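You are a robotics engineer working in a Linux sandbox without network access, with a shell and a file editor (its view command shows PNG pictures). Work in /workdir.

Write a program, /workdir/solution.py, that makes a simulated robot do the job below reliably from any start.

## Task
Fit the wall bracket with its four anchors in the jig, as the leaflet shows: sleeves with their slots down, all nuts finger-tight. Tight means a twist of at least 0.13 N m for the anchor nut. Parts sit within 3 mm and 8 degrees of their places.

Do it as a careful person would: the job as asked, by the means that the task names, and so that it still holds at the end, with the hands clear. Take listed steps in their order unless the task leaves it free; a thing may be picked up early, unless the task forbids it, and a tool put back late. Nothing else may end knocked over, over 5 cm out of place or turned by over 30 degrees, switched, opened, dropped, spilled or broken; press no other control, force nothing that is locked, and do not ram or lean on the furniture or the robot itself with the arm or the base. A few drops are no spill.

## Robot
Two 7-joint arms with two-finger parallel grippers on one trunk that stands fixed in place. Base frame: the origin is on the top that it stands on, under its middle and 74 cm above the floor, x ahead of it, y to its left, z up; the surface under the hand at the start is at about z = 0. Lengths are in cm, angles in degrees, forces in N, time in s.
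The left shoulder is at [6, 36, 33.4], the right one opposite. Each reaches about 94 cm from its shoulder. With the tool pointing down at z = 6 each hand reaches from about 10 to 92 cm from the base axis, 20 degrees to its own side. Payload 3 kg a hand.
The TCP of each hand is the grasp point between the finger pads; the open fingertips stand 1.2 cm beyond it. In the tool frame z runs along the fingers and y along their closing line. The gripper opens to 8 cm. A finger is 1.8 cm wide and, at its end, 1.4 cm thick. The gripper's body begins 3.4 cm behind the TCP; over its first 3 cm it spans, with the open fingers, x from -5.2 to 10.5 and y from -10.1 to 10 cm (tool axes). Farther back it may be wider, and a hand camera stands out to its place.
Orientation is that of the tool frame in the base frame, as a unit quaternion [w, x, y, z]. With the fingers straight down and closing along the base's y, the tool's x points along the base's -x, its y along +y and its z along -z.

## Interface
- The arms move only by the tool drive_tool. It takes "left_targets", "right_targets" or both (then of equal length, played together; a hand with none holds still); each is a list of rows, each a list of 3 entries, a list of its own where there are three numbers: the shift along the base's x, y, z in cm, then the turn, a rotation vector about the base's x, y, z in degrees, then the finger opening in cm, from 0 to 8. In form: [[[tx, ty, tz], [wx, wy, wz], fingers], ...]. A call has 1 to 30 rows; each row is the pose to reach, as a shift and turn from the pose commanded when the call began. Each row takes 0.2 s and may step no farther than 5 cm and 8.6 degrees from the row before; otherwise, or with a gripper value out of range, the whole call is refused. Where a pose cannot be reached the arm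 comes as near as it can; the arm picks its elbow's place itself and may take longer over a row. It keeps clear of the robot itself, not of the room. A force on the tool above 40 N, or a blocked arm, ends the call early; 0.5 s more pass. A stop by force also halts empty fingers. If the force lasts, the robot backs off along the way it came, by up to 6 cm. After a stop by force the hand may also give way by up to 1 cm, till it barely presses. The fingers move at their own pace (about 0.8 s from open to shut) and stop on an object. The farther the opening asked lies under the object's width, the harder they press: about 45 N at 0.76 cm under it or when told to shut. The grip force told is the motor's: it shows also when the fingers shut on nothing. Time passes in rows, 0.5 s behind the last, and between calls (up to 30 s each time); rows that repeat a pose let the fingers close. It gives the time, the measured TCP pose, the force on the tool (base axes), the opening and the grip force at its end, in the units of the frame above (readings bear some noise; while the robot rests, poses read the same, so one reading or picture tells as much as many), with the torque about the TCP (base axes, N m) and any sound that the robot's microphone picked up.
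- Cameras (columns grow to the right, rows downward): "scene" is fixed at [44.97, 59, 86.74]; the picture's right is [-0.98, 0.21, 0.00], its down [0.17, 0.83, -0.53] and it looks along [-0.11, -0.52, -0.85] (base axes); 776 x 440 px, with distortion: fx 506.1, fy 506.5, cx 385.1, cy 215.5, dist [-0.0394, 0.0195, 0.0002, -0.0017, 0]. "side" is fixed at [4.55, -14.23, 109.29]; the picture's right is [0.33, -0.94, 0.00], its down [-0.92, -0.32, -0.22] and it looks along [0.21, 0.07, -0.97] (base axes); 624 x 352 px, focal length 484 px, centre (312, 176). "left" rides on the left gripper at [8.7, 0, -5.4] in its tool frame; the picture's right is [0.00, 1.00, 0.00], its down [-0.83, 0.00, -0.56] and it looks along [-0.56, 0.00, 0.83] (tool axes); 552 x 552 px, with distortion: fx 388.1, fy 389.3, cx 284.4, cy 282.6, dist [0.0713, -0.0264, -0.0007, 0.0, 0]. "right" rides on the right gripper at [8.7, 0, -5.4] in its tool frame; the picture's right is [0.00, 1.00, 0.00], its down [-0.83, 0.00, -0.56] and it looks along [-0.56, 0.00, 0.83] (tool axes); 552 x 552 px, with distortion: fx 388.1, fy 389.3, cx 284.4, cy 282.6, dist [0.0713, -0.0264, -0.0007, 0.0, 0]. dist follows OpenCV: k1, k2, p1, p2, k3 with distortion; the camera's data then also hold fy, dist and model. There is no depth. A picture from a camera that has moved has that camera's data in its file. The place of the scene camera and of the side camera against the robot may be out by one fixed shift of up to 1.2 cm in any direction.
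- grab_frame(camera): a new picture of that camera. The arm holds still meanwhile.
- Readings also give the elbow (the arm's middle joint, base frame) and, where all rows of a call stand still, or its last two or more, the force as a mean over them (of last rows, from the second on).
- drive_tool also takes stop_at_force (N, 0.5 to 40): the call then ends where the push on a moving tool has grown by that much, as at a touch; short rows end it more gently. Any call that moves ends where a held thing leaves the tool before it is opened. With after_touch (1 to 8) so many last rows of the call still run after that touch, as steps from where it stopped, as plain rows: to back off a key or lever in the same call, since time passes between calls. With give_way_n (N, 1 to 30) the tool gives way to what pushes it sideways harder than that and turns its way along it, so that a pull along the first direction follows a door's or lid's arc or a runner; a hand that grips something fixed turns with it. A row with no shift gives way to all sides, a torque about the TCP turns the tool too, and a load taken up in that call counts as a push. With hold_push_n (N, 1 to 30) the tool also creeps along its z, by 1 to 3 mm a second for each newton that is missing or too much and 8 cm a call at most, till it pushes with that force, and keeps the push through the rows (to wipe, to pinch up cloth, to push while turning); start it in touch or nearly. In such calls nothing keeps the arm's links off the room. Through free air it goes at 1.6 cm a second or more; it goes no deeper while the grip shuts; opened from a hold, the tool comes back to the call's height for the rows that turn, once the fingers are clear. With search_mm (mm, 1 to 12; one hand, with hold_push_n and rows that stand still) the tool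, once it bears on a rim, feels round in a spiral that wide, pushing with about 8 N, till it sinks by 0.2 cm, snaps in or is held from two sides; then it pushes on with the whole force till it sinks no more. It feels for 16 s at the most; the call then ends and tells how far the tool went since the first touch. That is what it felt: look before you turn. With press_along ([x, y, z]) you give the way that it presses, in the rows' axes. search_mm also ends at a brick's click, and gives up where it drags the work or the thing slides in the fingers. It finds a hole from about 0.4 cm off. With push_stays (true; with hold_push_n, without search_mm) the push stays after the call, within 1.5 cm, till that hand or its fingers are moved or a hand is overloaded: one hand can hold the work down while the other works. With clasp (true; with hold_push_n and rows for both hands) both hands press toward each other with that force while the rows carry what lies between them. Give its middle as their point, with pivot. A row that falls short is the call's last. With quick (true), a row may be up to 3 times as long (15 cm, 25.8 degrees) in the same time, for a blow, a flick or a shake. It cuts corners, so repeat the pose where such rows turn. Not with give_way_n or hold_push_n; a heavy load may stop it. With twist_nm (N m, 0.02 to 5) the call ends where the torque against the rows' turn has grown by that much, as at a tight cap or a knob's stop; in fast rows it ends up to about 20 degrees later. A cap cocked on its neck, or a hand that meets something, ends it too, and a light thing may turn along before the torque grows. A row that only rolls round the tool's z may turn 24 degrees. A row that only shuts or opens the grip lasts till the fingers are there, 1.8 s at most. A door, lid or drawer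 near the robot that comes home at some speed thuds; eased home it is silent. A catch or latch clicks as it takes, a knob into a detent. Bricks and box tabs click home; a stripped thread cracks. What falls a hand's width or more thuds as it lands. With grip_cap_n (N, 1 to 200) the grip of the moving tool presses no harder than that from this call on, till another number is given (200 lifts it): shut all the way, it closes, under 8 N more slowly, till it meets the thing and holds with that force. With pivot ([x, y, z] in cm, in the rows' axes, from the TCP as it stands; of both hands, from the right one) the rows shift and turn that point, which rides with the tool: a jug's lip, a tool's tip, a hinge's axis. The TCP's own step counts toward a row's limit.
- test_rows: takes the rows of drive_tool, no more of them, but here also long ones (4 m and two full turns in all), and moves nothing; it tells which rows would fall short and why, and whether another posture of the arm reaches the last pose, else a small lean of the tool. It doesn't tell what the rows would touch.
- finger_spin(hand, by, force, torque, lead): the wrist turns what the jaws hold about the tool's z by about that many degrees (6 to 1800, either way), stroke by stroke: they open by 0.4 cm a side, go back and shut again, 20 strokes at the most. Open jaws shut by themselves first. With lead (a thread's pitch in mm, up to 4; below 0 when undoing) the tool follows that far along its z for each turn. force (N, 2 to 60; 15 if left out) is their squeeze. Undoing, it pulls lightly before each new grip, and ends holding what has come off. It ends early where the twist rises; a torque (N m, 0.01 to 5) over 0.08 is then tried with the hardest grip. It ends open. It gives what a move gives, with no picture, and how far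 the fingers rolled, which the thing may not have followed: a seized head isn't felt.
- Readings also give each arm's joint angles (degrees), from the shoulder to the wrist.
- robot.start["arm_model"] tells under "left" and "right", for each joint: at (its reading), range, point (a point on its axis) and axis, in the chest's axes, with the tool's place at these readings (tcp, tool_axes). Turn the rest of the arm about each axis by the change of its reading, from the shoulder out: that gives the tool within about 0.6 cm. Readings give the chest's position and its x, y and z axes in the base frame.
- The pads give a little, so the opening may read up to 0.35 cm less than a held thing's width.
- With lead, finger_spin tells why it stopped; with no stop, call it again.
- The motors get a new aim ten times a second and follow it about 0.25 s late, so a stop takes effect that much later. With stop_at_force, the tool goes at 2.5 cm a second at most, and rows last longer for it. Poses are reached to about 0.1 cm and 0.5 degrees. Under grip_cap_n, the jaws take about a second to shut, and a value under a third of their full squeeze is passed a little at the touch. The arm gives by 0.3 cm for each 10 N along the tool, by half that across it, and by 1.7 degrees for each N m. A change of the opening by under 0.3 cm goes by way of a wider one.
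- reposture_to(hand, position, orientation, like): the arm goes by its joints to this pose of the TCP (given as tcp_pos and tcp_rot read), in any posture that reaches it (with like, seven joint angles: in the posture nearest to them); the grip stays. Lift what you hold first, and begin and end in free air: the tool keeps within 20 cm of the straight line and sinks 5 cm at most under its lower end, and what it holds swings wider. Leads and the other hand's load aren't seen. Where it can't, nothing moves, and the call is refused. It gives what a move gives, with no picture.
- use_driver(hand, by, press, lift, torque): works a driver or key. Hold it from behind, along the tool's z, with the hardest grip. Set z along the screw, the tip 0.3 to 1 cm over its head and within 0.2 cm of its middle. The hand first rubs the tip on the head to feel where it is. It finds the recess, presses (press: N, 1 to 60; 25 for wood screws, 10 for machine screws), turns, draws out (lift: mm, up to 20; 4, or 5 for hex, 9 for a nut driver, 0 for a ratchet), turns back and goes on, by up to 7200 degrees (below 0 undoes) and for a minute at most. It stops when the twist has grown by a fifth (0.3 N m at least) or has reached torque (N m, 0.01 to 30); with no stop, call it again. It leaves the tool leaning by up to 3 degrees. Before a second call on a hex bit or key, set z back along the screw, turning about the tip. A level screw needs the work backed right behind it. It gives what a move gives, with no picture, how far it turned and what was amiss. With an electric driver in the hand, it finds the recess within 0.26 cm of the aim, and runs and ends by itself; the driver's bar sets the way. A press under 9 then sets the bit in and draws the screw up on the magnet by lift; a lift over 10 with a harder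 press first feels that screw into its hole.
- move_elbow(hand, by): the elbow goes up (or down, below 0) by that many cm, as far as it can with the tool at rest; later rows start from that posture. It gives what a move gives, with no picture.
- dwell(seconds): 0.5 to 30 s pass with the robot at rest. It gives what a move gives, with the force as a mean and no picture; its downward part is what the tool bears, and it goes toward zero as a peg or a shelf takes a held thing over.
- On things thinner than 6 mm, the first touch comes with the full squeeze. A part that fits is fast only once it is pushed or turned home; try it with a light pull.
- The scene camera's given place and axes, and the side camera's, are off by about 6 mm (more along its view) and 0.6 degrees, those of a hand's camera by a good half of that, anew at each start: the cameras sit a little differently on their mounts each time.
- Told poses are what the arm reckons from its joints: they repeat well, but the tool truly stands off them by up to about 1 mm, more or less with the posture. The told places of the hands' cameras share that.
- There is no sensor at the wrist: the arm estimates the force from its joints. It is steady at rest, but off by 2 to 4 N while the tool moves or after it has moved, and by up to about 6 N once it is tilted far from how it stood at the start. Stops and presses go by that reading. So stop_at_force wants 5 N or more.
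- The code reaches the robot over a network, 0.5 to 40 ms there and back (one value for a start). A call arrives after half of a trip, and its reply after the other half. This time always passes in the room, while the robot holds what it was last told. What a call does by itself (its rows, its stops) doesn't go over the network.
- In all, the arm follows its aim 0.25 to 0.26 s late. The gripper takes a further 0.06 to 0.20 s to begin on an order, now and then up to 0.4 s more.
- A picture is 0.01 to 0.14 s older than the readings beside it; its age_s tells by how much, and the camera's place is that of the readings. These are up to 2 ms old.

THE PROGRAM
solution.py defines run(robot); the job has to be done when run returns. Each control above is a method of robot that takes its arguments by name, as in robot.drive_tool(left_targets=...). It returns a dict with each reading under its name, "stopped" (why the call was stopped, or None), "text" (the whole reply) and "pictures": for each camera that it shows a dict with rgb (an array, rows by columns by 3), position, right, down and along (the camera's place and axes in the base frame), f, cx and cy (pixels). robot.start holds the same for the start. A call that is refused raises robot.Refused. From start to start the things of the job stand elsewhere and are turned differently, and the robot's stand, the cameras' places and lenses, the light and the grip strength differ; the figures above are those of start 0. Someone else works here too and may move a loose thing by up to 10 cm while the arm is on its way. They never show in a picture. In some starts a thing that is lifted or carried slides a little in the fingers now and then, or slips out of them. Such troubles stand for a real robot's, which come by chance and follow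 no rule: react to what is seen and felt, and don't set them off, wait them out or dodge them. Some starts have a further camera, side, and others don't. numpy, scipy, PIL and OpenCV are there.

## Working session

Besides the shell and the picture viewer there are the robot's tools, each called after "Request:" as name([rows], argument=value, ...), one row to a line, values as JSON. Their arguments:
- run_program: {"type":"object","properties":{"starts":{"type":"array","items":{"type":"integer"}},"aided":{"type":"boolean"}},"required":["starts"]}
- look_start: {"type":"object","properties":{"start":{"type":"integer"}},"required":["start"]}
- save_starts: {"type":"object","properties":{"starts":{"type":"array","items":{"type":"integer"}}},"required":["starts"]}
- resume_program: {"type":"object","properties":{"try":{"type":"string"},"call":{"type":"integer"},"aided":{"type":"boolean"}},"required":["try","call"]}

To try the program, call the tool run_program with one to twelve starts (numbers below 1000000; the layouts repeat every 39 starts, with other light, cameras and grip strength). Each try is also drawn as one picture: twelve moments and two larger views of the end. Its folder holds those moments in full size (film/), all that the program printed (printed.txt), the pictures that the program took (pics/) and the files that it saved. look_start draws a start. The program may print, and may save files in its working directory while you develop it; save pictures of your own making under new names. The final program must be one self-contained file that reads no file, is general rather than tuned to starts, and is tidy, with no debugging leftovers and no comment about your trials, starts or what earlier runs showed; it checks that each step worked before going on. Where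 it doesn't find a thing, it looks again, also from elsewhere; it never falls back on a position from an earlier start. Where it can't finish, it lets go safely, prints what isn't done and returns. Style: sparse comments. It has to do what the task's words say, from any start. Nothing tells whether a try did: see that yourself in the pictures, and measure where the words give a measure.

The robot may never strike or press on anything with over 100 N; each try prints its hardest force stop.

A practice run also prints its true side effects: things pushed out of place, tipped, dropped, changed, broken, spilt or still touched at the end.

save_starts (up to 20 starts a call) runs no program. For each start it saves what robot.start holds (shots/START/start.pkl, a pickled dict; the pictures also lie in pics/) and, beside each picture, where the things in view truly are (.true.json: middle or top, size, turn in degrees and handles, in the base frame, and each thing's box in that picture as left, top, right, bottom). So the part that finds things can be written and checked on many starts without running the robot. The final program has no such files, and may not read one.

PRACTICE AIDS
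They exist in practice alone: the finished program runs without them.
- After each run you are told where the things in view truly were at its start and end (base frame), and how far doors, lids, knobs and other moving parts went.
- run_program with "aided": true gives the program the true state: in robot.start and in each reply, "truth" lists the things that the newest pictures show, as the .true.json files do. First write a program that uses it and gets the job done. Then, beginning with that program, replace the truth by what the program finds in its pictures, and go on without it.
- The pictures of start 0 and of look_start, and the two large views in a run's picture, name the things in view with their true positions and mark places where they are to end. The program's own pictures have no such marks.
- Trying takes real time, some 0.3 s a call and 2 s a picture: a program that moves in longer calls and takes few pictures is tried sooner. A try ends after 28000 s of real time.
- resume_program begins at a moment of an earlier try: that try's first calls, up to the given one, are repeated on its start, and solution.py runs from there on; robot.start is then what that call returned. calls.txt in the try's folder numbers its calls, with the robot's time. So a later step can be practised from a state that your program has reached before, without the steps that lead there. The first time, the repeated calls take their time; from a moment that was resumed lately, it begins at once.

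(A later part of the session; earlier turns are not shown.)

Request:
run_program(starts=[196,197,200,201,202,203,204,206,207,208,210,211], aided=true)

```text
start 196: the program ran to its end; ended at 515 s after 376 calls; force stops 0; side effects: none; picture: runs/014_start196/film.png
truly, at the start (base frame, cm): wall bracket middle [43.9, -3.2, 2.3], turned 97.0 degrees; anchor bolt middle [26.1, 43.9, 5.9], turned -107.0 degrees; slotted sleeve middle [44.6, 37.0, 4.2], turned 142.0 degrees; anchor washer middle [27.1, -11.0, 2.1], turned -72.0 degrees; anchor bolt middle [24.3, 39.2, 5.9], turned -90.0 degrees; slotted sleeve middle [43.6, 13.4, 3.0], turned 141.0 degrees; anchor washer middle [28.6, -15.8, 2.1], turned -72.0 degrees; anchor bolt middle [22.4, 34.6, 5.9], turned -123.0 degrees; slotted sleeve middle [26.5, 4.6, 4.2], turned -67.0 degrees; anchor washer middle [30.2, -20.5, 2.1], turned -72.0 degrees; anchor bolt middle [20.6, 29.9, 5.9], turned -78.0 degrees; slotted sleeve middle [31.0, 23.3, 3.0], turned -148.0 degrees; anchor washer middle [31.8, -25.3, 2.1], turned -72.0 degrees; anchor nut middle [17.7, 21.8, 0.5], turned 147.0 degrees; anchor nut middle [13.3, 13.8, 0.5], turned 64.0 degrees; anchor nut middle [45.8, -14.3, 0.5], turned -77.0 degrees
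truly, at the end (base frame, cm): wall bracket middle [43.9, -3.2, 2.3], turned 97.0 degrees; anchor bolt middle [26.1, 43.9, 5.9], turned -107.0 degrees; slotted sleeve middle [44.6, 37.0, 4.2], turned 142.0 degrees; anchor washer middle [27.1, -11.0, 2.1], turned -72.0 degrees; anchor bolt middle [24.3, 39.2, 5.9], turned -90.0 degrees; slotted sleeve middle [43.6, 13.4, 3.0], turned 141.0 degrees; anchor washer middle [28.6, -15.8, 2.1], turned -72.0 degrees; anchor bolt middle [22.4, 34.6, 5.9], turned -123.0 degrees; slotted sleeve middle [36.2, -13.8, 3.0], turned -97.0 degrees; anchor washer middle [30.2, -20.5, 2.1], turned -72.0 degrees; anchor bolt middle [20.6, 29.9, 5.9], turned -78.0 degrees; slotted sleeve middle [31.0, 23.3, 3.0], turned -148.0 degrees; anchor washer middle [31.8, -25.3, 2.1], turned -72.0 degrees; anchor nut middle [17.7, 21.8, 0.5], turned 147.0 degrees; anchor nut middle [45.8, -14.3, 0.5], turned -77.0 degrees; anchor nut middle [17.9, 2.5, 0.5], turned -46.0 degrees
Trying again: a pose was out of reach
Trying again: a pose was out of reach
Trying again: a pose was out of reach
Trying again: a pose was out of reach
Trying again: a pose was out of reach
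Trying again: a pose was out of reach
Trying again: a pose was out of reach
Trying again: a pose was out of reach
Trying again: a pose was out of reach
es + [(p, R)], rest=1)
    ~~~~~~~~~~^^^^^^^^^^^^^^^^^^^^^^^^^^
  File "solution.py", line 1043, in follow
    raise Unreached('a pose was out of reach')
<run_path>.Unreached: a pose was out of reach

start 197: the program ran to its end; ended at 701 s after 513 calls; force stops 0; side effects: none; picture: runs/014_start197/film.png
truly, at the start (base frame, cm): wall bracket middle [39.9, -21.5, 2.3], turned -94.0 degrees; anchor bolt middle [18.1, 22.7, 5.9], turned -96.0 degrees; slotted sleeve middle [28.9, 10.5, 3.0], turned -85.0 degrees; anchor washer middle [30.1, -21.3, 2.1], turned -92.0 degrees; anchor bolt middle [17.2, 17.7, 5.9], turned -79.0 degrees; slotted sleeve middle [22.7, 38.3, 3.0], turned 61.0 degrees; anchor washer middle [29.9, -26.3, 2.1], turned -92.0 degrees; anchor bolt middle [16.4, 12.8, 5.9], turned -112.0 degrees; slotted sleeve middle [32.5, -5.8, 4.2], turned -48.0 degrees; anchor washer middle [29.7, -31.3, 2.1], turned -92.0 degrees; anchor bolt middle [15.5, 7.9, 5.9], turned -67.0 degrees; slotted sleeve middle [37.6, 9.0, 3.0], turned -51.0 degrees; anchor washer middle [29.5, -36.3, 2.1], turned -92.0 degrees; anchor nut middle [19.5, -14.1, 0.5], turned -160.0 degrees; anchor nut middle [31.6, 5.0, 1.7], turned -3.0 degrees; anchor nut middle [33.2, 0.5, 1.7], turned 168.0 degrees
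truly, at the end (base frame, cm): wall bracket middle [39.9, -21.5, 2.3], turned -94.0 degrees; anchor bolt middle [18.1, 22.7, 5.9], turned -96.0 degrees; slotted sleeve middle [28.9, 10.5, 3.0], turned -85.0 degrees; anchor washer middle [30.1, -21.3, 2.1], turned -92.0 degrees; anchor bolt middle [35.3, -7.2, 5.9], turned -90.0 degrees; slotted sleeve middle [22.7, 38.3, 3.0], turned 61.0 degrees; anchor washer middle [29.9, -26.3, 2.1], turned -92.0 degrees; anchor bolt middle [35.2, 3.2, 5.9], turned -148.0 degrees; slotted sleeve middle [50.0, -19.8, 3.0], turned -73.0 degrees; anchor washer middle [29.7, -31.3, 2.1], turned -92.0 degrees; anchor bolt middle [28.7, 6.0, 5.9], turned -104.0 degrees; slotted sleeve middle [37.6, 9.0, 3.0], turned -51.0 degrees; anchor washer middle [29.5, -36.3, 2.1], turned -92.0 degrees; anchor nut middle [19.5, -14.1, 0.5], turned -160.0 degrees; anchor nut middle [50.1, -29.9, 0.5], turned -59.0 degrees; anchor nut middle [28.1, 20.0, 0.5], turned -120.0 degrees
Trying again: a bolt slipped out of the fingers
Trying again: a bolt slipped out of the fingers
Trying again: a pose was out of reach
Trying again: a pose was out of reach
Trying again: a pose was out of reach
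Trying again: a pose was out of reach
Trying again: a pose was out of reach
Trying again: a pose was out of reach
Trying again: a pose was out of reach
es + [(p, R)], rest=1)
    ~~~~~~~~~~^^^^^^^^^^^^^^^^^^^^^^^^^^
  File "solution.py", line 1043, in follow
    raise Unreached('a pose was out of reach')
<run_path>.Unreached: a pose was out of reach

start 200: the program ran to its end; ended at 823 s after 584 calls; force stops 0; side effects: none; picture: runs/014_start200/film.png
truly, at the start (base frame, cm): wall bracket middle [40.8, -14.7, 2.3], turned 175.0 degrees; anchor bolt middle [16.6, 50.1, 5.9], turned -70.0 degrees; slotted sleeve middle [32.0, 60.5, 3.0], turned -53.0 degrees; anchor washer middle [27.7, 1.0, 2.1], turned -90.0 degrees; anchor bolt middle [18.0, 45.2, 5.9], turned -53.0 degrees; slotted sleeve middle [41.6, 54.8, 3.0], turned 102.0 degrees; anchor washer middle [27.7, -4.0, 2.1], turned -90.0 degrees; anchor bolt middle [19.4, 40.4, 5.9], turned -86.0 degrees; slotted sleeve middle [22.9, 9.9, 3.0], turned 68.0 degrees; anchor washer middle [27.6, -9.0, 2.1], turned -90.0 degrees; anchor bolt middle [20.8, 35.6, 5.9], turned -41.0 degrees; slotted sleeve middle [19.4, 27.3, 3.0], turned -58.0 degrees; anchor washer middle [27.6, -14.0, 2.1], turned -90.0 degrees; anchor nut middle [21.2, 15.3, 0.5], turned -110.0 degrees; anchor nut middle [52.3, 4.0, 0.5], turned 136.0 degrees; anchor nut middle [34.3, 6.3, 0.5], turned -104.0 degrees
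truly, at the end (base frame, cm): 
Trying again: a pose was out of reach
Trying again: a pose was out of reach
Trying again: a bolt is not in its place
Trying again: a pose was out of reach
Trying again: a bolt is not in its place
Trying again: a bolt keeps shifting in the fingers
Trying again: a bolt keeps shifting in the fingers
Trying again: a bolt did not go into its place
Trying again: a bolt slipped out of the fingers
^^^^^^^^^^^^^^^^^^^^^^^^^^^^^^^^^^^^^^^^^^^^^^
  File "solution.py", line 1010, in call
    raise Trouble(f'a {kind} slipped out of the fingers')
<run_path>.Trouble: a bolt slipped out of the fingers

start 201: the program ran to its end; ended at 639 s after 452 calls; force stops 0; side effects: none; picture: runs/014_start201/film.png
truly, at the start (base frame, cm): wall bracket middle [50.0, -20.2, 2.3], turned 82.0 degrees; anchor bolt middle [23.1, 42.7, 5.9], turned -80.0 degrees; slotted sleeve middle [41.5, 12.7, 3.0], turned 155.0 degrees; anchor washer middle [12.8, -7.5, 2.1], turned -59.0 degrees; anchor bolt middle [23.7, 37.8, 5.9], turned -63.0 degrees; slotted sleeve middle [40.5, 49.6, 3.0], turned -72.0 degrees; anchor washer middle [15.4, -11.8, 2.1], turned -59.0 degrees; anchor bolt middle [24.2, 32.8, 5.9], turned -96.0 degrees; slotted sleeve middle [38.4, 43.3, 4.2], turned -143.0 degrees; anchor washer middle [18.1, -16.0, 2.1], turned -59.0 degrees; anchor bolt middle [24.8, 27.8, 5.9], turned -51.0 degrees; slotted sleeve middle [23.2, 3.6, 3.0], turned -101.0 degrees; anchor washer middle [20.7, -20.3, 2.1], turned -59.0 degrees; anchor nut middle [33.9, -12.6, 0.5], turned 83.0 degrees; anchor nut middle [41.2, -7.9, 0.5], turned -75.0 degrees; anchor nut middle [39.5, -17.3, 0.5], turned -114.0 degrees
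truly, at the end (base frame, cm): wall bracket middle [50.0, -20.2, 2.3], turned 82.0 degrees; anchor bolt middle [23.1, 42.7, 5.9], turned -80.0 degrees; slotted sleeve middle [41.5, 12.7, 3.0], turned 155.0 degrees; anchor washer middle [12.8, -7.5, 2.1], turned -59.0 degrees; anchor bolt middle [23.7, 37.8, 5.9], turned -63.0 degrees; slotted sleeve middle [40.5, 49.6, 3.0], turned -72.0 degrees; anchor washer middle [15.4, -11.8, 2.1], turned -59.0 degrees; anchor bolt middle [24.2, 32.8, 5.9], turned -96.0 degrees; slotted sleeve middle [38.4, 43.3, 4.2], turned -143.0 degrees; anchor washer middle [18.1, -16.0, 2.1], turned -59.0 degrees; anchor bolt middle [35.2, 13.1, 5.9], turned -89.0 degrees; slotted sleeve middle [23.2, 3.6, 3.0], turned -101.0 degrees; anchor washer middle [20.7, -20.3, 2.1], turned -59.0 degrees; anchor nut middle [33.9, -12.6, 0.5], turned 83.0 degrees; anchor nut middle [41.2, -7.9, 0.5], turned -75.0 degrees; anchor nut middle [39.5, -17.3, 0.5], turned -114.0 degrees
Trying again: a pose was out of reach
Trying again: a pose was out of reach
Trying again: a pose was out of reach
Trying again: a pose was out of reach
Trying again: a pose was out of reach
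Trying again: a pose was out of reach
Trying again: a pose was out of reach
Trying again: a pose was out of reach
Trying again: a pose was out of reach
es + [(p, R)], rest=1)
    ~~~~~~~~~~^^^^^^^^^^^^^^^^^^^^^^^^^^
  File "solution.py", line 1043, in follow
    raise Unreached('a pose was out of reach')
<run_path>.Unreached: a pose was out of reach

start 202: the program ran to its end; ended at 251 s after 181 calls; force stops 0; side effects: wb bolt2 is still touched; picture: runs/014_start202/film.png
truly, at the start (base frame, cm): wall bracket middle [43.2, -28.9, 2.3], turned -177.0 degrees; anchor bolt middle [22.0, 37.0, 5.9], turned -80.0 degrees; slotted sleeve middle [37.7, 30.9, 3.0], turned -151.0 degrees; anchor washer middle [24.8, -13.6, 2.1], turned -69.0 degrees; anchor bolt middle [22.5, 32.0, 5.9], turned -63.0 degrees; slotted sleeve middle [14.0, 23.9, 3.0], turned 27.0 degrees; anchor washer middle [26.6, -18.2, 2.1], turned -69.0 degrees; anchor bolt middle [23.0, 27.0, 5.9], turned -96.0 degrees; slotted sleeve middle [25.9, 16.0, 3.0], turned 116.0 degrees; anchor washer middle [28.4, -22.9, 2.1], turned -69.0 degrees; anchor bolt middle [23.5, 22.1, 5.9], turned -51.0 degrees; slotted sleeve middle [39.5, 15.2, 3.0], turned 177.0 degrees; anchor washer middle [30.2, -27.6, 2.1], turned -69.0 degrees; anchor nut middle [27.8, 1.8, 1.7], turned 26.0 degrees; anchor nut middle [15.9, 4.3, 0.5], turned -113.0 degrees; anchor nut middle [4.4, -14.1, 0.5], turned -8.0 degrees
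truly, at the end (base frame, cm): wall bracket middle [43.2, -28.9, 2.3], turned -177.0 degrees; anchor bolt middle [22.0, 37.0, 5.9], turned -80.0 degrees; slotted sleeve middle [37.7, 30.9, 3.0], turned -151.0 degrees; anchor washer middle [24.8, -13.6, 2.1], turned -69.0 degrees; anchor bolt middle [22.5, 32.0, 5.9], turned -63.0 degrees; slotted sleeve middle [14.0, 23.9, 3.0], turned 27.0 degrees; anchor washer middle [26.6, -18.2, 2.1], turned -69.0 degrees; anchor bolt middle [22.9, 27.1, 20.0], turned -96.0 degrees; slotted sleeve middle [25.9, 16.0, 3.0], turned 116.0 degrees; anchor washer middle [28.4, -22.9, 2.1], turned -69.0 degrees; anchor bolt middle [30.2, 8.1, 5.9], turned -90.0 degrees; slotted sleeve middle [39.5, 15.2, 3.0], turned 177.0 degrees; anchor washer middle [30.2, -27.6, 2.1], turned -69.0 degrees; anchor nut middle [37.0, -13.0, 0.5], turned -30.0 degrees; anchor nut middle [15.9, 4.3, 0.5], turned -113.0 degrees; anchor nut middle [4.4, -14.1, 0.5], turned -8.0 degrees
Trying again: a pose was out of reach
Trying again: a pose was out of reach
Trying again: a pose was out of reach
Trying again: a pose was out of reach
Trying again: a pose was out of reach
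Trying again: a pose was out of reach
Trying again: a pose was out of reach
Trying again: a pose was out of reach
Trying again: a pose was out of reach
^^^^^^^^^^^^^^^^^^^^^^^^^^^^^^^^^^^^^^^^^^^^^^^^^^^^^^^^^^^^^^^
  File "solution.py", line 1043, in follow
    raise Unreached('a pose was out of reach')
<run_path>.Unreached: a pose was out of reach

start 203: the program ran to its end; ended at 524 s after 359 calls; force stops 0; side effects: none; picture: runs/014_start203/film.png
truly, at the start (base frame, cm): wall bracket middle [43.7, -0.7, 2.3], turned -93.0 degrees; anchor bolt middle [24.1, 49.1, 5.9], turned -75.0 degrees; slotted sleeve middle [39.7, 34.7, 3.0], turned 146.0 degrees; anchor washer middle [19.8, 3.1, 2.1], turned -76.0 degrees; anchor bolt middle [25.0, 44.2, 5.9], turned -58.0 degrees; slotted sleeve middle [45.3, 38.5, 3.0], turned 27.0 degrees; anchor washer middle [21.1, -1.7, 2.1], turned -76.0 degrees; anchor bolt middle [25.9, 39.3, 5.9], turned -91.0 degrees; slotted sleeve middle [43.0, 51.2, 3.0], turned -40.0 degrees; anchor washer middle [22.3, -6.6, 2.1], turned -76.0 degrees; anchor bolt middle [26.9, 34.4, 5.9], turned -46.0 degrees; slotted sleeve middle [16.3, 41.1, 3.0], turned 146.0 degrees; anchor washer middle [23.6, -11.4, 2.1], turned -76.0 degrees; anchor nut middle [15.7, -22.2, 0.5], turned -104.0 degrees; anchor nut middle [32.9, 3.0, 0.5], turned -9.0 degrees; anchor nut middle [13.8, 22.1, 0.5], turned 172.0 degrees
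truly, at the end (base frame, cm): wall bracket middle [43.7, -0.7, 2.3], turned -93.0 degrees; anchor bolt middle [24.1, 49.1, 5.9], turned -75.0 degrees; slotted sleeve middle [39.7, 34.7, 3.0], turned 146.0 degrees; anchor washer middle [19.8, 3.1, 2.1], turned -76.0 degrees; anchor bolt middle [25.0, 44.2, 5.9], turned -58.0 degrees; slotted sleeve middle [45.3, 38.5, 3.0], turned 27.0 degrees; anchor washer middle [21.1, -1.7, 2.1], turned -76.0 degrees; anchor bolt middle [25.9, 39.3, 5.9], turned -91.0 degrees; slotted sleeve middle [43.0, 51.2, 3.0], turned -40.0 degrees; anchor washer middle [22.3, -6.6, 2.1], turned -76.0 degrees; anchor bolt middle [26.9, 34.4, 5.9], turned -46.0 degrees; slotted sleeve middle [16.3, 41.1, 3.0], turned 146.0 degrees; anchor washer middle [23.6, -11.4, 2.1], turned -76.0 degrees; anchor nut middle [15.7, -22.2, 0.5], turned -104.0 degrees; anchor nut middle [32.9, 3.0, 0.5], turned -9.0 degrees; anchor nut middle [13.8, 22.1, 0.5], turned 172.0 degrees
Trying again: a pose was out of reach
Trying again: a pose was out of reach
Trying again: a pose was out of reach
Trying again: a pose was out of reach
Trying again: a pose was out of reach
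Trying again: a pose was out of reach
Trying again: a pose was out of reach
Trying again: a pose was out of reach
Trying again: a pose was out of reach
es + [(p, R)], rest=1)
    ~~~~~~~~~~^^^^^^^^^^^^^^^^^^^^^^^^^^
  File "solution.py", line 1043, in follow
    raise Unreached('a pose was out of reach')
<run_path>.Unreached: a pose was out of reach

start 204: the program ran to its end; ended at 535 s after 378 calls; force stops 0; side effects: none; picture: runs/014_start204/film.png
truly, at the start (base frame, cm): wall bracket middle [44.1, -4.9, 2.3], turned -89.0 degrees; anchor bolt middle [27.7, 37.9, 5.9], turned -122.0 degrees; slotted sleeve middle [41.1, 26.6, 3.0], turned 119.0 degrees; anchor washer middle [28.8, -10.2, 2.1], turned -93.0 degrees; anchor bolt middle [24.8, 33.9, 5.9], turned -105.0 degrees; slotted sleeve middle [24.5, 4.4, 3.0], turned 25.0 degrees; anchor washer middle [28.6, -15.2, 2.1], turned -93.0 degrees; anchor bolt middle [21.8, 29.8, 5.9], turned -138.0 degrees; slotted sleeve middle [29.8, 7.8, 4.2], turned 154.0 degrees; anchor washer middle [28.3, -20.2, 2.1], turned -93.0 degrees; anchor bolt middle [18.9, 25.8, 5.9], turned -93.0 degrees; slotted sleeve middle [38.6, 44.7, 3.0], turned -34.0 degrees; anchor washer middle [28.1, -25.2, 2.1], turned -93.0 degrees; anchor nut middle [46.6, 10.0, 0.5], turned 27.0 degrees; anchor nut middle [6.6, -20.7, 0.5], turned -1.0 degrees; anchor nut middle [45.5, -21.4, 0.5], turned 85.0 degrees
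truly, at the end (base frame, cm): wall bracket middle [44.1, -4.9, 2.3], turned -89.0 degrees; anchor bolt middle [27.7, 37.9, 5.9], turned -122.0 degrees; slotted sleeve middle [41.1, 26.6, 3.0], turned 119.0 degrees; anchor washer middle [28.8, -10.2, 2.1], turned -93.0 degrees; anchor bolt middle [24.8, 33.9, 5.9], turned -105.0 degrees; slotted sleeve middle [24.5, 4.4, 3.0], turned 25.0 degrees; anchor washer middle [28.6, -15.2, 2.1], turned -93.0 degrees; anchor bolt middle [21.8, 29.8, 5.9], turned -138.0 degrees; slotted sleeve middle [36.0, -16.0, 3.0], turned 119.0 degrees; anchor washer middle [28.3, -20.2, 2.1], turned -93.0 degrees; anchor bolt middle [18.9, 25.8, 5.9], turned -93.0 degrees; slotted sleeve middle [38.6, 44.7, 3.0], turned -34.0 degrees; anchor washer middle [28.1, -25.2, 2.1], turned -93.0 degrees; anchor nut middle [46.6, 10.0, 0.5], turned 27.0 degrees; anchor nut middle [6.6, -20.7, 0.5], turned -1.0 degrees; anchor nut middle [45.5, -21.4, 0.5], turned 85.0 degrees
Trying again: a pose was out of reach
Trying again: a pose was out of reach
Trying again: a pose was out of reach
Trying again: a pose was out of reach
Trying again: a pose was out of reach
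Trying again: a pose was out of reach
Trying again: a pose was out of reach
Trying again: a pose was out of reach
Trying again: a pose was out of reach
es + [(p, R)], rest=1)
    ~~~~~~~~~~^^^^^^^^^^^^^^^^^^^^^^^^^^
  File "solution.py", line 1043, in follow
    raise Unreached('a pose was out of reach')
<run_path>.Unreached: a pose was out of reach

start 206: the program ran to its end; ended at 594 s after 420 calls; force stops 0; side effects: none; picture: runs/014_start206/film.png
truly, at the start (base frame, cm): wall bracket middle [42.7, -8.4, 2.3], turned -176.0 degrees; anchor bolt middle [20.9, 49.2, 5.9], turned -80.0 degrees; slotted sleeve middle [15.0, 25.8, 3.0], turned -68.0 degrees; anchor washer middle [29.0, -1.3, 2.1], turned -82.0 degrees; anchor bolt middle [21.5, 44.2, 5.9], turned -63.0 degrees; slotted sleeve middle [33.5, 21.3, 4.2], turned -133.0 degrees; anchor washer middle [29.6, -6.2, 2.1], turned -82.0 degrees; anchor bolt middle [22.0, 39.2, 5.9], turned -96.0 degrees; slotted sleeve middle [48.9, 33.1, 3.0], turned -70.0 degrees; anchor washer middle [30.3, -11.2, 2.1], turned -82.0 degrees; anchor bolt middle [22.6, 34.3, 5.9], turned -51.0 degrees; slotted sleeve middle [22.0, 17.5, 3.0], turned -147.0 degrees; anchor washer middle [31.0, -16.1, 2.1], turned -82.0 degrees; anchor nut middle [21.7, 11.9, 0.5], turned -58.0 degrees; anchor nut middle [47.3, 26.6, 0.5], turned -88.0 degrees; anchor nut middle [38.1, -18.9, 0.5], turned -28.0 degrees
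truly, at the end (base frame, cm): wall bracket middle [42.7, -8.4, 2.3], turned -176.0 degrees; anchor bolt middle [20.9, 49.2, 5.9], turned -80.0 degrees; slotted sleeve middle [43.9, 42.1, 3.0], turned 101.0 degrees; anchor washer middle [29.0, -1.3, 2.1], turned -82.0 degrees; anchor bolt middle [21.5, 44.2, 5.9], turned -63.0 degrees; slotted sleeve middle [46.0, 6.1, 3.0], turned -138.0 degrees; anchor washer middle [29.6, -6.2, 2.1], turned -82.0 degrees; anchor bolt middle [22.0, 39.2, 5.9], turned -96.0 degrees; slotted sleeve middle [48.9, 33.1, 3.0], turned -70.0 degrees; anchor washer middle [30.3, -11.2, 2.1], turned -82.0 degrees; anchor bolt middle [22.6, 34.3, 5.9], turned -51.0 degrees; slotted sleeve middle [22.0, 17.5, 3.0], turned -147.0 degrees; anchor washer middle [31.0, -16.1, 2.1], turned -82.0 degrees; anchor nut middle [21.7, 11.9, 0.5], turned -58.0 degrees; anchor nut middle [47.3, 26.6, 0.5], turned -88.0 degrees; anchor nut middle [38.1, -18.9, 0.5], turned -28.0 degrees
Trying again: a pose was out of reach
Trying again: a pose was out of reach
Trying again: a pose was out of reach
Trying again: a pose was out of reach
Trying again: a pose was out of reach
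Trying again: a pose was out of reach
Trying again: a pose was out of reach
Trying again: a pose was out of reach
Trying again: a pose was out of reach
es + [(p, R)], rest=1)
    ~~~~~~~~~~^^^^^^^^^^^^^^^^^^^^^^^^^^
  File "solution.py", line 1043, in follow
    raise Unreached('a pose was out of reach')
<run_path>.Unreached: a pose was out of reach

start 207: the program ran to its end; ended at 670 s after 488 calls; force stops 0; side effects: none; picture: runs/014_start207/film.png
truly, at the start (base frame, cm): wall bracket middle [36.1, -35.0, 2.3], turned -94.0 degrees; anchor bolt middle [12.0, 21.2, 5.9], turned -78.0 degrees; slotted sleeve middle [33.1, 30.8, 3.0], turned -8.0 degrees; anchor washer middle [26.0, -30.1, 2.1], turned -88.0 degrees; anchor bolt middle [12.7, 16.2, 5.9], turned -61.0 degrees; slotted sleeve middle [34.2, 8.3, 3.0], turned 82.0 degrees; anchor washer middle [26.2, -35.1, 2.1], turned -88.0 degrees; anchor bolt middle [13.4, 11.3, 5.9], turned -94.0 degrees; slotted sleeve middle [15.7, -0.2, 3.0], turned -69.0 degrees; anchor washer middle [26.4, -40.1, 2.1], turned -88.0 degrees; anchor bolt middle [14.1, 6.3, 5.9], turned -49.0 degrees; slotted sleeve middle [39.5, -9.1, 3.0], turned -150.0 degrees; anchor washer middle [26.6, -45.1, 2.1], turned -88.0 degrees; anchor nut middle [24.3, -17.6, 0.5], turned -54.0 degrees; anchor nut middle [33.1, -17.7, 0.5], turned -79.0 degrees; anchor nut middle [27.9, -10.6, 1.7], turned -126.0 degrees
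truly, at the end (base frame, cm): wall bracket middle [36.1, -35.0, 2.3], turned -94.0 degrees; anchor bolt middle [12.0, 21.2, 5.9], turned -78.0 degrees; slotted sleeve middle [33.1, 30.8, 3.0], turned -8.0 degrees; anchor washer middle [26.0, -30.1, 2.1], turned -88.0 degrees; anchor bolt middle [23.8, -1.8, 5.9], turned -89.0 degrees; slotted sleeve middle [34.2, 8.3, 3.0], turned 82.0 degrees; anchor washer middle [26.2, -35.1, 2.1], turned -88.0 degrees; anchor bolt middle [30.2, -12.2, 5.9], turned -153.0 degrees; slotted sleeve middle [15.7, -0.2, 3.0], turned -69.0 degrees; anchor washer middle [26.4, -40.1, 2.1], turned -88.0 degrees; anchor bolt middle [30.2, -1.8, 5.9], turned -91.0 degrees; slotted sleeve middle [39.5, -9.1, 3.0], turned -150.0 degrees; anchor washer middle [26.6, -45.1, 2.1], turned -88.0 degrees; anchor nut middle [24.3, -17.6, 0.5], turned -54.0 degrees; anchor nut middle [25.8, -23.1, 0.5], turned -73.0 degrees; anchor nut middle [43.0, 19.0, 0.5], turned -90.0 degrees
Trying again: a nut is no longer where it was
Trying again: a pose was out of reach
Trying again: a pose was out of reach
Trying again: a pose was out of reach
Trying again: a pose was out of reach
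Trying again: a pose was out of reach
Trying again: a pose was out of reach
Trying again: a pose was out of reach
Trying again: a pose was out of reach
es + [(p, R)], rest=1)
    ~~~~~~~~~~^^^^^^^^^^^^^^^^^^^^^^^^^^
  File "solution.py", line 1043, in follow
    raise Unreached('a pose was out of reach')
<run_path>.Unreached: a pose was out of reach

start 208: the program ran to its end; ended at 521 s after 359 calls; force stops 0; side effects: none; picture: runs/014_start208/film.png
truly, at the start (base frame, cm): wall bracket middle [47.2, -24.0, 2.3], turned 121.0 degrees; anchor bolt middle [23.7, 37.3, 5.9], turned -115.0 degrees; slotted sleeve middle [38.2, 18.0, 3.0], turned -18.0 degrees; anchor washer middle [33.1, -9.3, 2.1], turned -92.0 degrees; anchor bolt middle [21.3, 33.0, 5.9], turned -98.0 degrees; slotted sleeve middle [24.3, 11.9, 3.0], turned 161.0 degrees; anchor washer middle [33.0, -14.3, 2.1], turned -92.0 degrees; anchor bolt middle [18.9, 28.6, 5.9], turned -131.0 degrees; slotted sleeve middle [41.0, 7.9, 3.0], turned -148.0 degrees; anchor washer middle [32.8, -19.3, 2.1], turned -92.0 degrees; anchor bolt middle [16.4, 24.2, 5.9], turned -86.0 degrees; slotted sleeve middle [40.2, 28.2, 3.0], turned 32.0 degrees; anchor washer middle [32.7, -24.3, 2.1], turned -92.0 degrees; anchor nut middle [28.2, -35.1, 0.5], turned 33.0 degrees; anchor nut middle [38.7, -6.8, 0.5], turned 138.0 degrees; anchor nut middle [19.2, 9.4, 0.5], turned 42.0 degrees
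truly, at the end (base frame, cm): wall bracket middle [47.2, -24.0, 2.3], turned 121.0 degrees; anchor bolt middle [23.7, 37.3, 5.9], turned -115.0 degrees; slotted sleeve middle [38.2, 18.0, 3.0], turned -18.0 degrees; anchor washer middle [33.1, -9.3, 2.1], turned -92.0 degrees; anchor bolt middle [21.3, 33.0, 5.9], turned -98.0 degrees; slotted sleeve middle [24.3, 11.9, 3.0], turned 161.0 degrees; anchor washer middle [33.0, -14.3, 2.1], turned -92.0 degrees; anchor bolt middle [18.9, 28.6, 5.9], turned -131.0 degrees; slotted sleeve middle [41.0, 7.9, 3.0], turned -148.0 degrees; anchor washer middle [32.8, -19.3, 2.1], turned -92.0 degrees; anchor bolt middle [16.4, 24.2, 5.9], turned -86.0 degrees; slotted sleeve middle [40.2, 28.2, 3.0], turned 32.0 degrees; anchor washer middle [32.7, -24.3, 2.1], turned -92.0 degrees; anchor nut middle [28.2, -35.1, 0.5], turned 33.0 degrees; anchor nut middle [38.7, -6.8, 0.5], turned 138.0 degrees; anchor nut middle [19.2, 9.4, 0.5], turned 42.0 degrees
Trying again: a pose was out of reach
Trying again: a pose was out of reach
Trying again: a pose was out of reach
Trying again: a pose was out of reach
Trying again: a pose was out of reach
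Trying again: a pose was out of reach
Trying again: a pose was out of reach
Trying again: a pose was out of reach
Trying again: a pose was out of reach
es + [(p, R)], rest=1)
    ~~~~~~~~~~^^^^^^^^^^^^^^^^^^^^^^^^^^
  File "solution.py", line 1043, in follow
    raise Unreached('a pose was out of reach')
<run_path>.Unreached: a pose was out of reach

start 210: the program ran to its end; ended at 577 s after 395 calls; force stops 0; side effects: none; picture: runs/014_start210/film.png
truly, at the start (base frame, cm): wall bracket middle [41.9, -7.4, 2.3], turned -167.0 degrees; anchor bolt middle [27.7, 48.4, 5.9], turned -94.0 degrees; slotted sleeve middle [17.7, 51.8, 3.0], turned -72.0 degrees; anchor washer middle [29.3, -1.0, 2.1], turned -88.0 degrees; anchor bolt middle [27.0, 43.5, 5.9], turned -77.0 degrees; slotted sleeve middle [15.3, 43.0, 3.0], turned 64.0 degrees; anchor washer middle [29.5, -6.0, 2.1], turned -88.0 degrees; anchor bolt middle [26.3, 38.5, 5.9], turned -110.0 degrees; slotted sleeve middle [41.8, 55.3, 3.0], turned -112.0 degrees; anchor washer middle [29.7, -11.0, 2.1], turned -88.0 degrees; anchor bolt middle [25.6, 33.6, 5.9], turned -65.0 degrees; slotted sleeve middle [26.7, 60.5, 3.0], turned -32.0 degrees; anchor washer middle [29.9, -16.0, 2.1], turned -88.0 degrees; anchor nut middle [16.9, 6.4, 0.5], turned -83.0 degrees; anchor nut middle [26.1, 21.5, 1.7], turned -153.0 degrees; anchor nut middle [33.6, 20.8, 1.7], turned 40.0 degrees
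truly, at the end (base frame, cm): wall bracket middle [41.9, -7.4, 2.3], turned -167.0 degrees; anchor bolt middle [27.7, 48.4, 5.9], turned -94.0 degrees; slotted sleeve middle [17.7, 51.8, 3.0], turned -72.0 degrees; anchor washer middle [29.3, -1.0, 2.1], turned -88.0 degrees; anchor bolt middle [27.0, 43.5, 5.9], turned -77.0 degrees; slotted sleeve middle [15.3, 43.0, 3.0], turned 64.0 degrees; anchor washer middle [29.5, -6.0, 2.1], turned -88.0 degrees; anchor bolt middle [26.3, 38.5, 5.9], turned -110.0 degrees; slotted sleeve middle [41.8, 55.3, 3.0], turned -112.0 degrees; anchor washer middle [29.7, -11.0, 2.1], turned -88.0 degrees; anchor bolt middle [25.6, 33.6, 5.9], turned -65.0 degrees; slotted sleeve middle [26.7, 60.5, 3.0], turned -32.0 degrees; anchor washer middle [29.9, -16.0, 2.1], turned -88.0 degrees; anchor nut middle [16.9, 6.4, 0.5], turned -83.0 degrees; anchor nut middle [40.1, 1.9, 0.5], turned -150.0 degrees; anchor nut middle [40.0, -18.1, 0.5], turned -1.0 degrees
Trying again: a pose was out of reach
Trying again: a pose was out of reach
Trying again: a pose was out of reach
Trying again: a pose was out of reach
Trying again: a pose was out of reach
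Trying again: a pose was out of reach
Trying again: a pose was out of reach
Trying again: a pose was out of reach
Trying again: a pose was out of reach
es + [(p, R)], rest=1)
    ~~~~~~~~~~^^^^^^^^^^^^^^^^^^^^^^^^^^
  File "solution.py", line 1043, in follow
    raise Unreached('a pose was out of reach')
<run_path>.Unreached: a pose was out of reach

start 211: the program ran to its end; ended at 547 s after 378 calls; force stops 0; side effects: none; picture: runs/014_start211/film.png
truly, at the start (base frame, cm): wall bracket middle [40.8, 2.9, 2.3], turned -3.0 degrees; anchor bolt middle [19.3, 47.7, 5.9], turned -69.0 degrees; slotted sleeve middle [42.1, 42.4, 3.0], turned -83.0 degrees; anchor washer middle [16.5, 6.0, 2.1], turned -78.0 degrees; anchor bolt middle [20.8, 42.9, 5.9], turned -52.0 degrees; slotted sleeve middle [23.3, 23.6, 3.0], turned -163.0 degrees; anchor washer middle [17.5, 1.1, 2.1], turned -78.0 degrees; anchor bolt middle [22.3, 38.2, 5.9], turned -85.0 degrees; slotted sleeve middle [23.7, 16.8, 3.0], turned 154.0 degrees; anchor washer middle [18.5, -3.8, 2.1], turned -78.0 degrees; anchor bolt middle [23.8, 33.4, 5.9], turned -40.0 degrees; slotted sleeve middle [19.9, 22.9, 3.0], turned 26.0 degrees; anchor washer middle [19.5, -8.7, 2.1], turned -78.0 degrees; anchor nut middle [17.4, 13.8, 0.5], turned -102.0 degrees; anchor nut middle [28.7, -19.0, 0.5], turned 93.0 degrees; anchor nut middle [31.9, 20.9, 1.7], turned 121.0 degrees
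truly, at the end (base frame, cm): wall bracket middle [40.8, 2.9, 2.3], turned -3.0 degrees; anchor bolt middle [19.3, 47.7, 5.9], turned -69.0 degrees; slotted sleeve middle [42.1, 42.4, 3.0], turned -83.0 degrees; anchor washer middle [16.5, 6.0, 2.1], turned -78.0 degrees; anchor bolt middle [20.8, 42.9, 5.9], turned -52.0 degrees; slotted sleeve middle [23.3, 23.6, 3.0], turned -163.0 degrees; anchor washer middle [17.5, 1.1, 2.1], turned -78.0 degrees; anchor bolt middle [22.3, 38.2, 5.9], turned -85.0 degrees; slotted sleeve middle [23.7, 16.8, 3.0], turned 154.0 degrees; anchor washer middle [18.5, -3.8, 2.1], turned -78.0 degrees; anchor bolt middle [23.8, 33.4, 5.9], turned -40.0 degrees; slotted sleeve middle [19.9, 22.9, 3.0], turned 26.0 degrees; anchor washer middle [19.5, -8.7, 2.1], turned -78.0 degrees; anchor nut middle [17.4, 13.8, 0.5], turned -102.0 degrees; anchor nut middle [28.7, -19.0, 0.5], turned 93.0 degrees; anchor nut middle [27.9, 0.1, 0.5], turned 89.0 degrees
Trying again: a pose was out of reach
Trying again: a pose was out of reach
Trying again: a pose was out of reach
Trying again: a pose was out of reach
Trying again: a pose was out of reach
Trying again: a pose was out of reach
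Trying again: a pose was out of reach
Trying again: a pose was out of reach
Trying again: a pose was out of reach
es + [(p, R)], rest=1)
    ~~~~~~~~~~^^^^^^^^^^^^^^^^^^^^^^^^^^
  File "solution.py", line 1043, in follow
    raise Unreached('a pose was out of reach')
<run_path>.Unreached: a pose was out of reach
```

```bash
cd /workdir/runs; for s in 203 208 202; do echo == $s; grep -m1 -B9 "Trying again" 014_start$s/log.txt | grep -v "TRUTH\|seen\|fingers" | cut -c1-330; done
```

```text
== 203
  call left grab_frame None [28.12 65.98 30.63] 8.0 [-0.7, -0.2, 0.6] [-45.1 -13.4   2.9 136.7 -21.7  83.7 -34.6] #66 163s 
  call left reposture_to 101.8 [28.55 62.71 42.03] 8.0 [1.6, -0.4, -0.5] [-49.7 -38.2  -0.1 141.2  -0.2  77.1   0.7] #67 164s 
survey [61.5  21.99  0.    0.  ] {'washers': array([19.17, -4.88, -0.16, 14.36]), 'pegs': array([35.52, 43.45, -0.13,  0.  ]), 'rack': array([25.49, 41.72, -0.09, 10.81])} <bolt [26.9  34.38  5.81] y0 t0 s0.56> <bolt [24.09 49.07  5.83] y0 t0 s0.55> <bolt [25.95 39.27  5.85] y0 t0 s0.50> <bolt [25.   44.19  5.89] y-0 t0 s0.44> <
CHECKPOINT 0 advance bolt call 67 clock 101.8
pick right <bolt [26.9  34.38  5.81] y0 t0 s0.56> yaw -240 pitch 0 cost 0.7 [ 73.46  40.1    0.    76.83  -0.    63.08 -46.53]
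  REFUSED reposture_to it found no way there; nothing moved
  call right reposture_to 114.4 [ 30.72 -11.25  41.97] 8.0 [-1.5, -2.3, -0.8] [ 44.1 -38.3   0.7 141.3   0.4  77.  -46.9] #69 194s 
  REFUSED reposture_to it found no way there; nothing moved
  call right drive_tool 118.8 [27.74 33.34 22.86] 2.54 [0.3, -2.7, -0.9] [ 45.8  43.9  37.7  78.  -27.3  67.1 -33. ] #71 199s ['right hand out of reach, approached as far as the arm can: row 15 (row 15: the arm would meet the other arm; short by 1.9 cm and 1.0 degrees)']
PRINT Trying again: a pose was out of reach
== 208
  call left grab_frame None [28.15 56.02 30.64] 7.99 [-2.9, 1.3, -1.1] [-34.6 -23.9   3.6 146.  -15.8  87.9 -26.8] #66 155s 
  call left reposture_to 98.9 [28.53 62.87 41.99] 7.99 [-0.9, 0.9, -2.1] [-48.6 -38.2  -1.1 141.3  -0.7  76.8   0.9] #67 156s 
survey [56.83 21.69  0.    2.  ] {'washers': array([ 30.34, -16.7 ,  -0.08,  -1.73]), 'pegs': array([35.56, 33.52, -0.16, -0.12]), 'rack': array([ 20.11,  30.84,  -0.12, -29.2 ])} <bolt [16.44 24.31  5.77] y0 t0 s0.64> <bolt [18.88 28.69  5.88] y0 t0 s0.52> <bolt [23.75 37.43  5.81] y-0 t0 s0.51> <bolt [21.34 33.07  5.89] y-0 t0
CHECKPOINT 0 advance bolt call 67 clock 98.9
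pick right <bolt [23.75 37.43  5.81] y-0 t0 s0.51> yaw -168 pitch 0 cost 0.84 [  76.4    45.12    0.01   68.22   -0.01   66.66 -115.59]
  REFUSED reposture_to it found no way there; nothing moved
  call right reposture_to 111.4 [ 30.81 -11.2   41.99] 7.99 [0.6, -1.1, -0.7] [  45.1  -37.9   -0.1  141.     0.    77.1 -115.7] #69 180s 
  REFUSED reposture_to it found no way there; nothing moved
  call right drive_tool 116.1 [26.1  34.95 24.81] 2.56 [0.6, 0.5, -0.3] [  46.9   46.3   41.2   72.8  -30.2   71.5 -101. ] #71 185s ['right hand out of reach, approached as far as the arm can: row 16 (row 16: the arm would meet the other arm; short by 2.4 cm and 1.0 degrees)']
PRINT Trying again: a pose was out of reach
== 202
  call right grab_frame None [30.    8.24 13.91] 1.9 [0.8, 1.9, -2.3] [ 68.7  11.4  -6.8 136.5   0.8  32.8 -44.3] #106 277s 
  tip 0 [ 0.04 -0.16  9.4 ] 0.85
  seated? bolt 0 [ 0.03 -0.1  -0.07] 0.8 0.1
cpu 1.1
CHECKPOINT 3 advance bolt call 106 clock 163.0
pick right <bolt [22.95 26.99  5.9 ] y0 t0 s0.50> yaw -252 pitch 0 cost 0.08 [ 74.94  24.8    0.   102.05  -0.    53.15 -33.07]
  call right drive_tool 164.6 [29.99  8.25 17.65] 2.51 [1.0, 0.6, -0.7] [ 68.4   6.6  -6.7 135.9  -0.3  38.1 -43.6] #107 279s ['head pan, tilt: [13.8, 70.0]']
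  REFUSED reposture_to it found no way there; nothing moved
  call right drive_tool 166.4 [24.17 25.19 21.12] 2.51 [1.3, 0.5, -1.5] [ 75.6  22.9  -2.4 105.6   1.2  51.7 -34.8] #109 281s ['right hand out of reach, approached as far as the arm can: row 6 (row 6: the arm would meet the other arm; short by 2.2 cm and 0.0 degrees)', 'head pan, tilt: [13.8, 70.0]']
PRINT Trying again: a pose was out of reach
```

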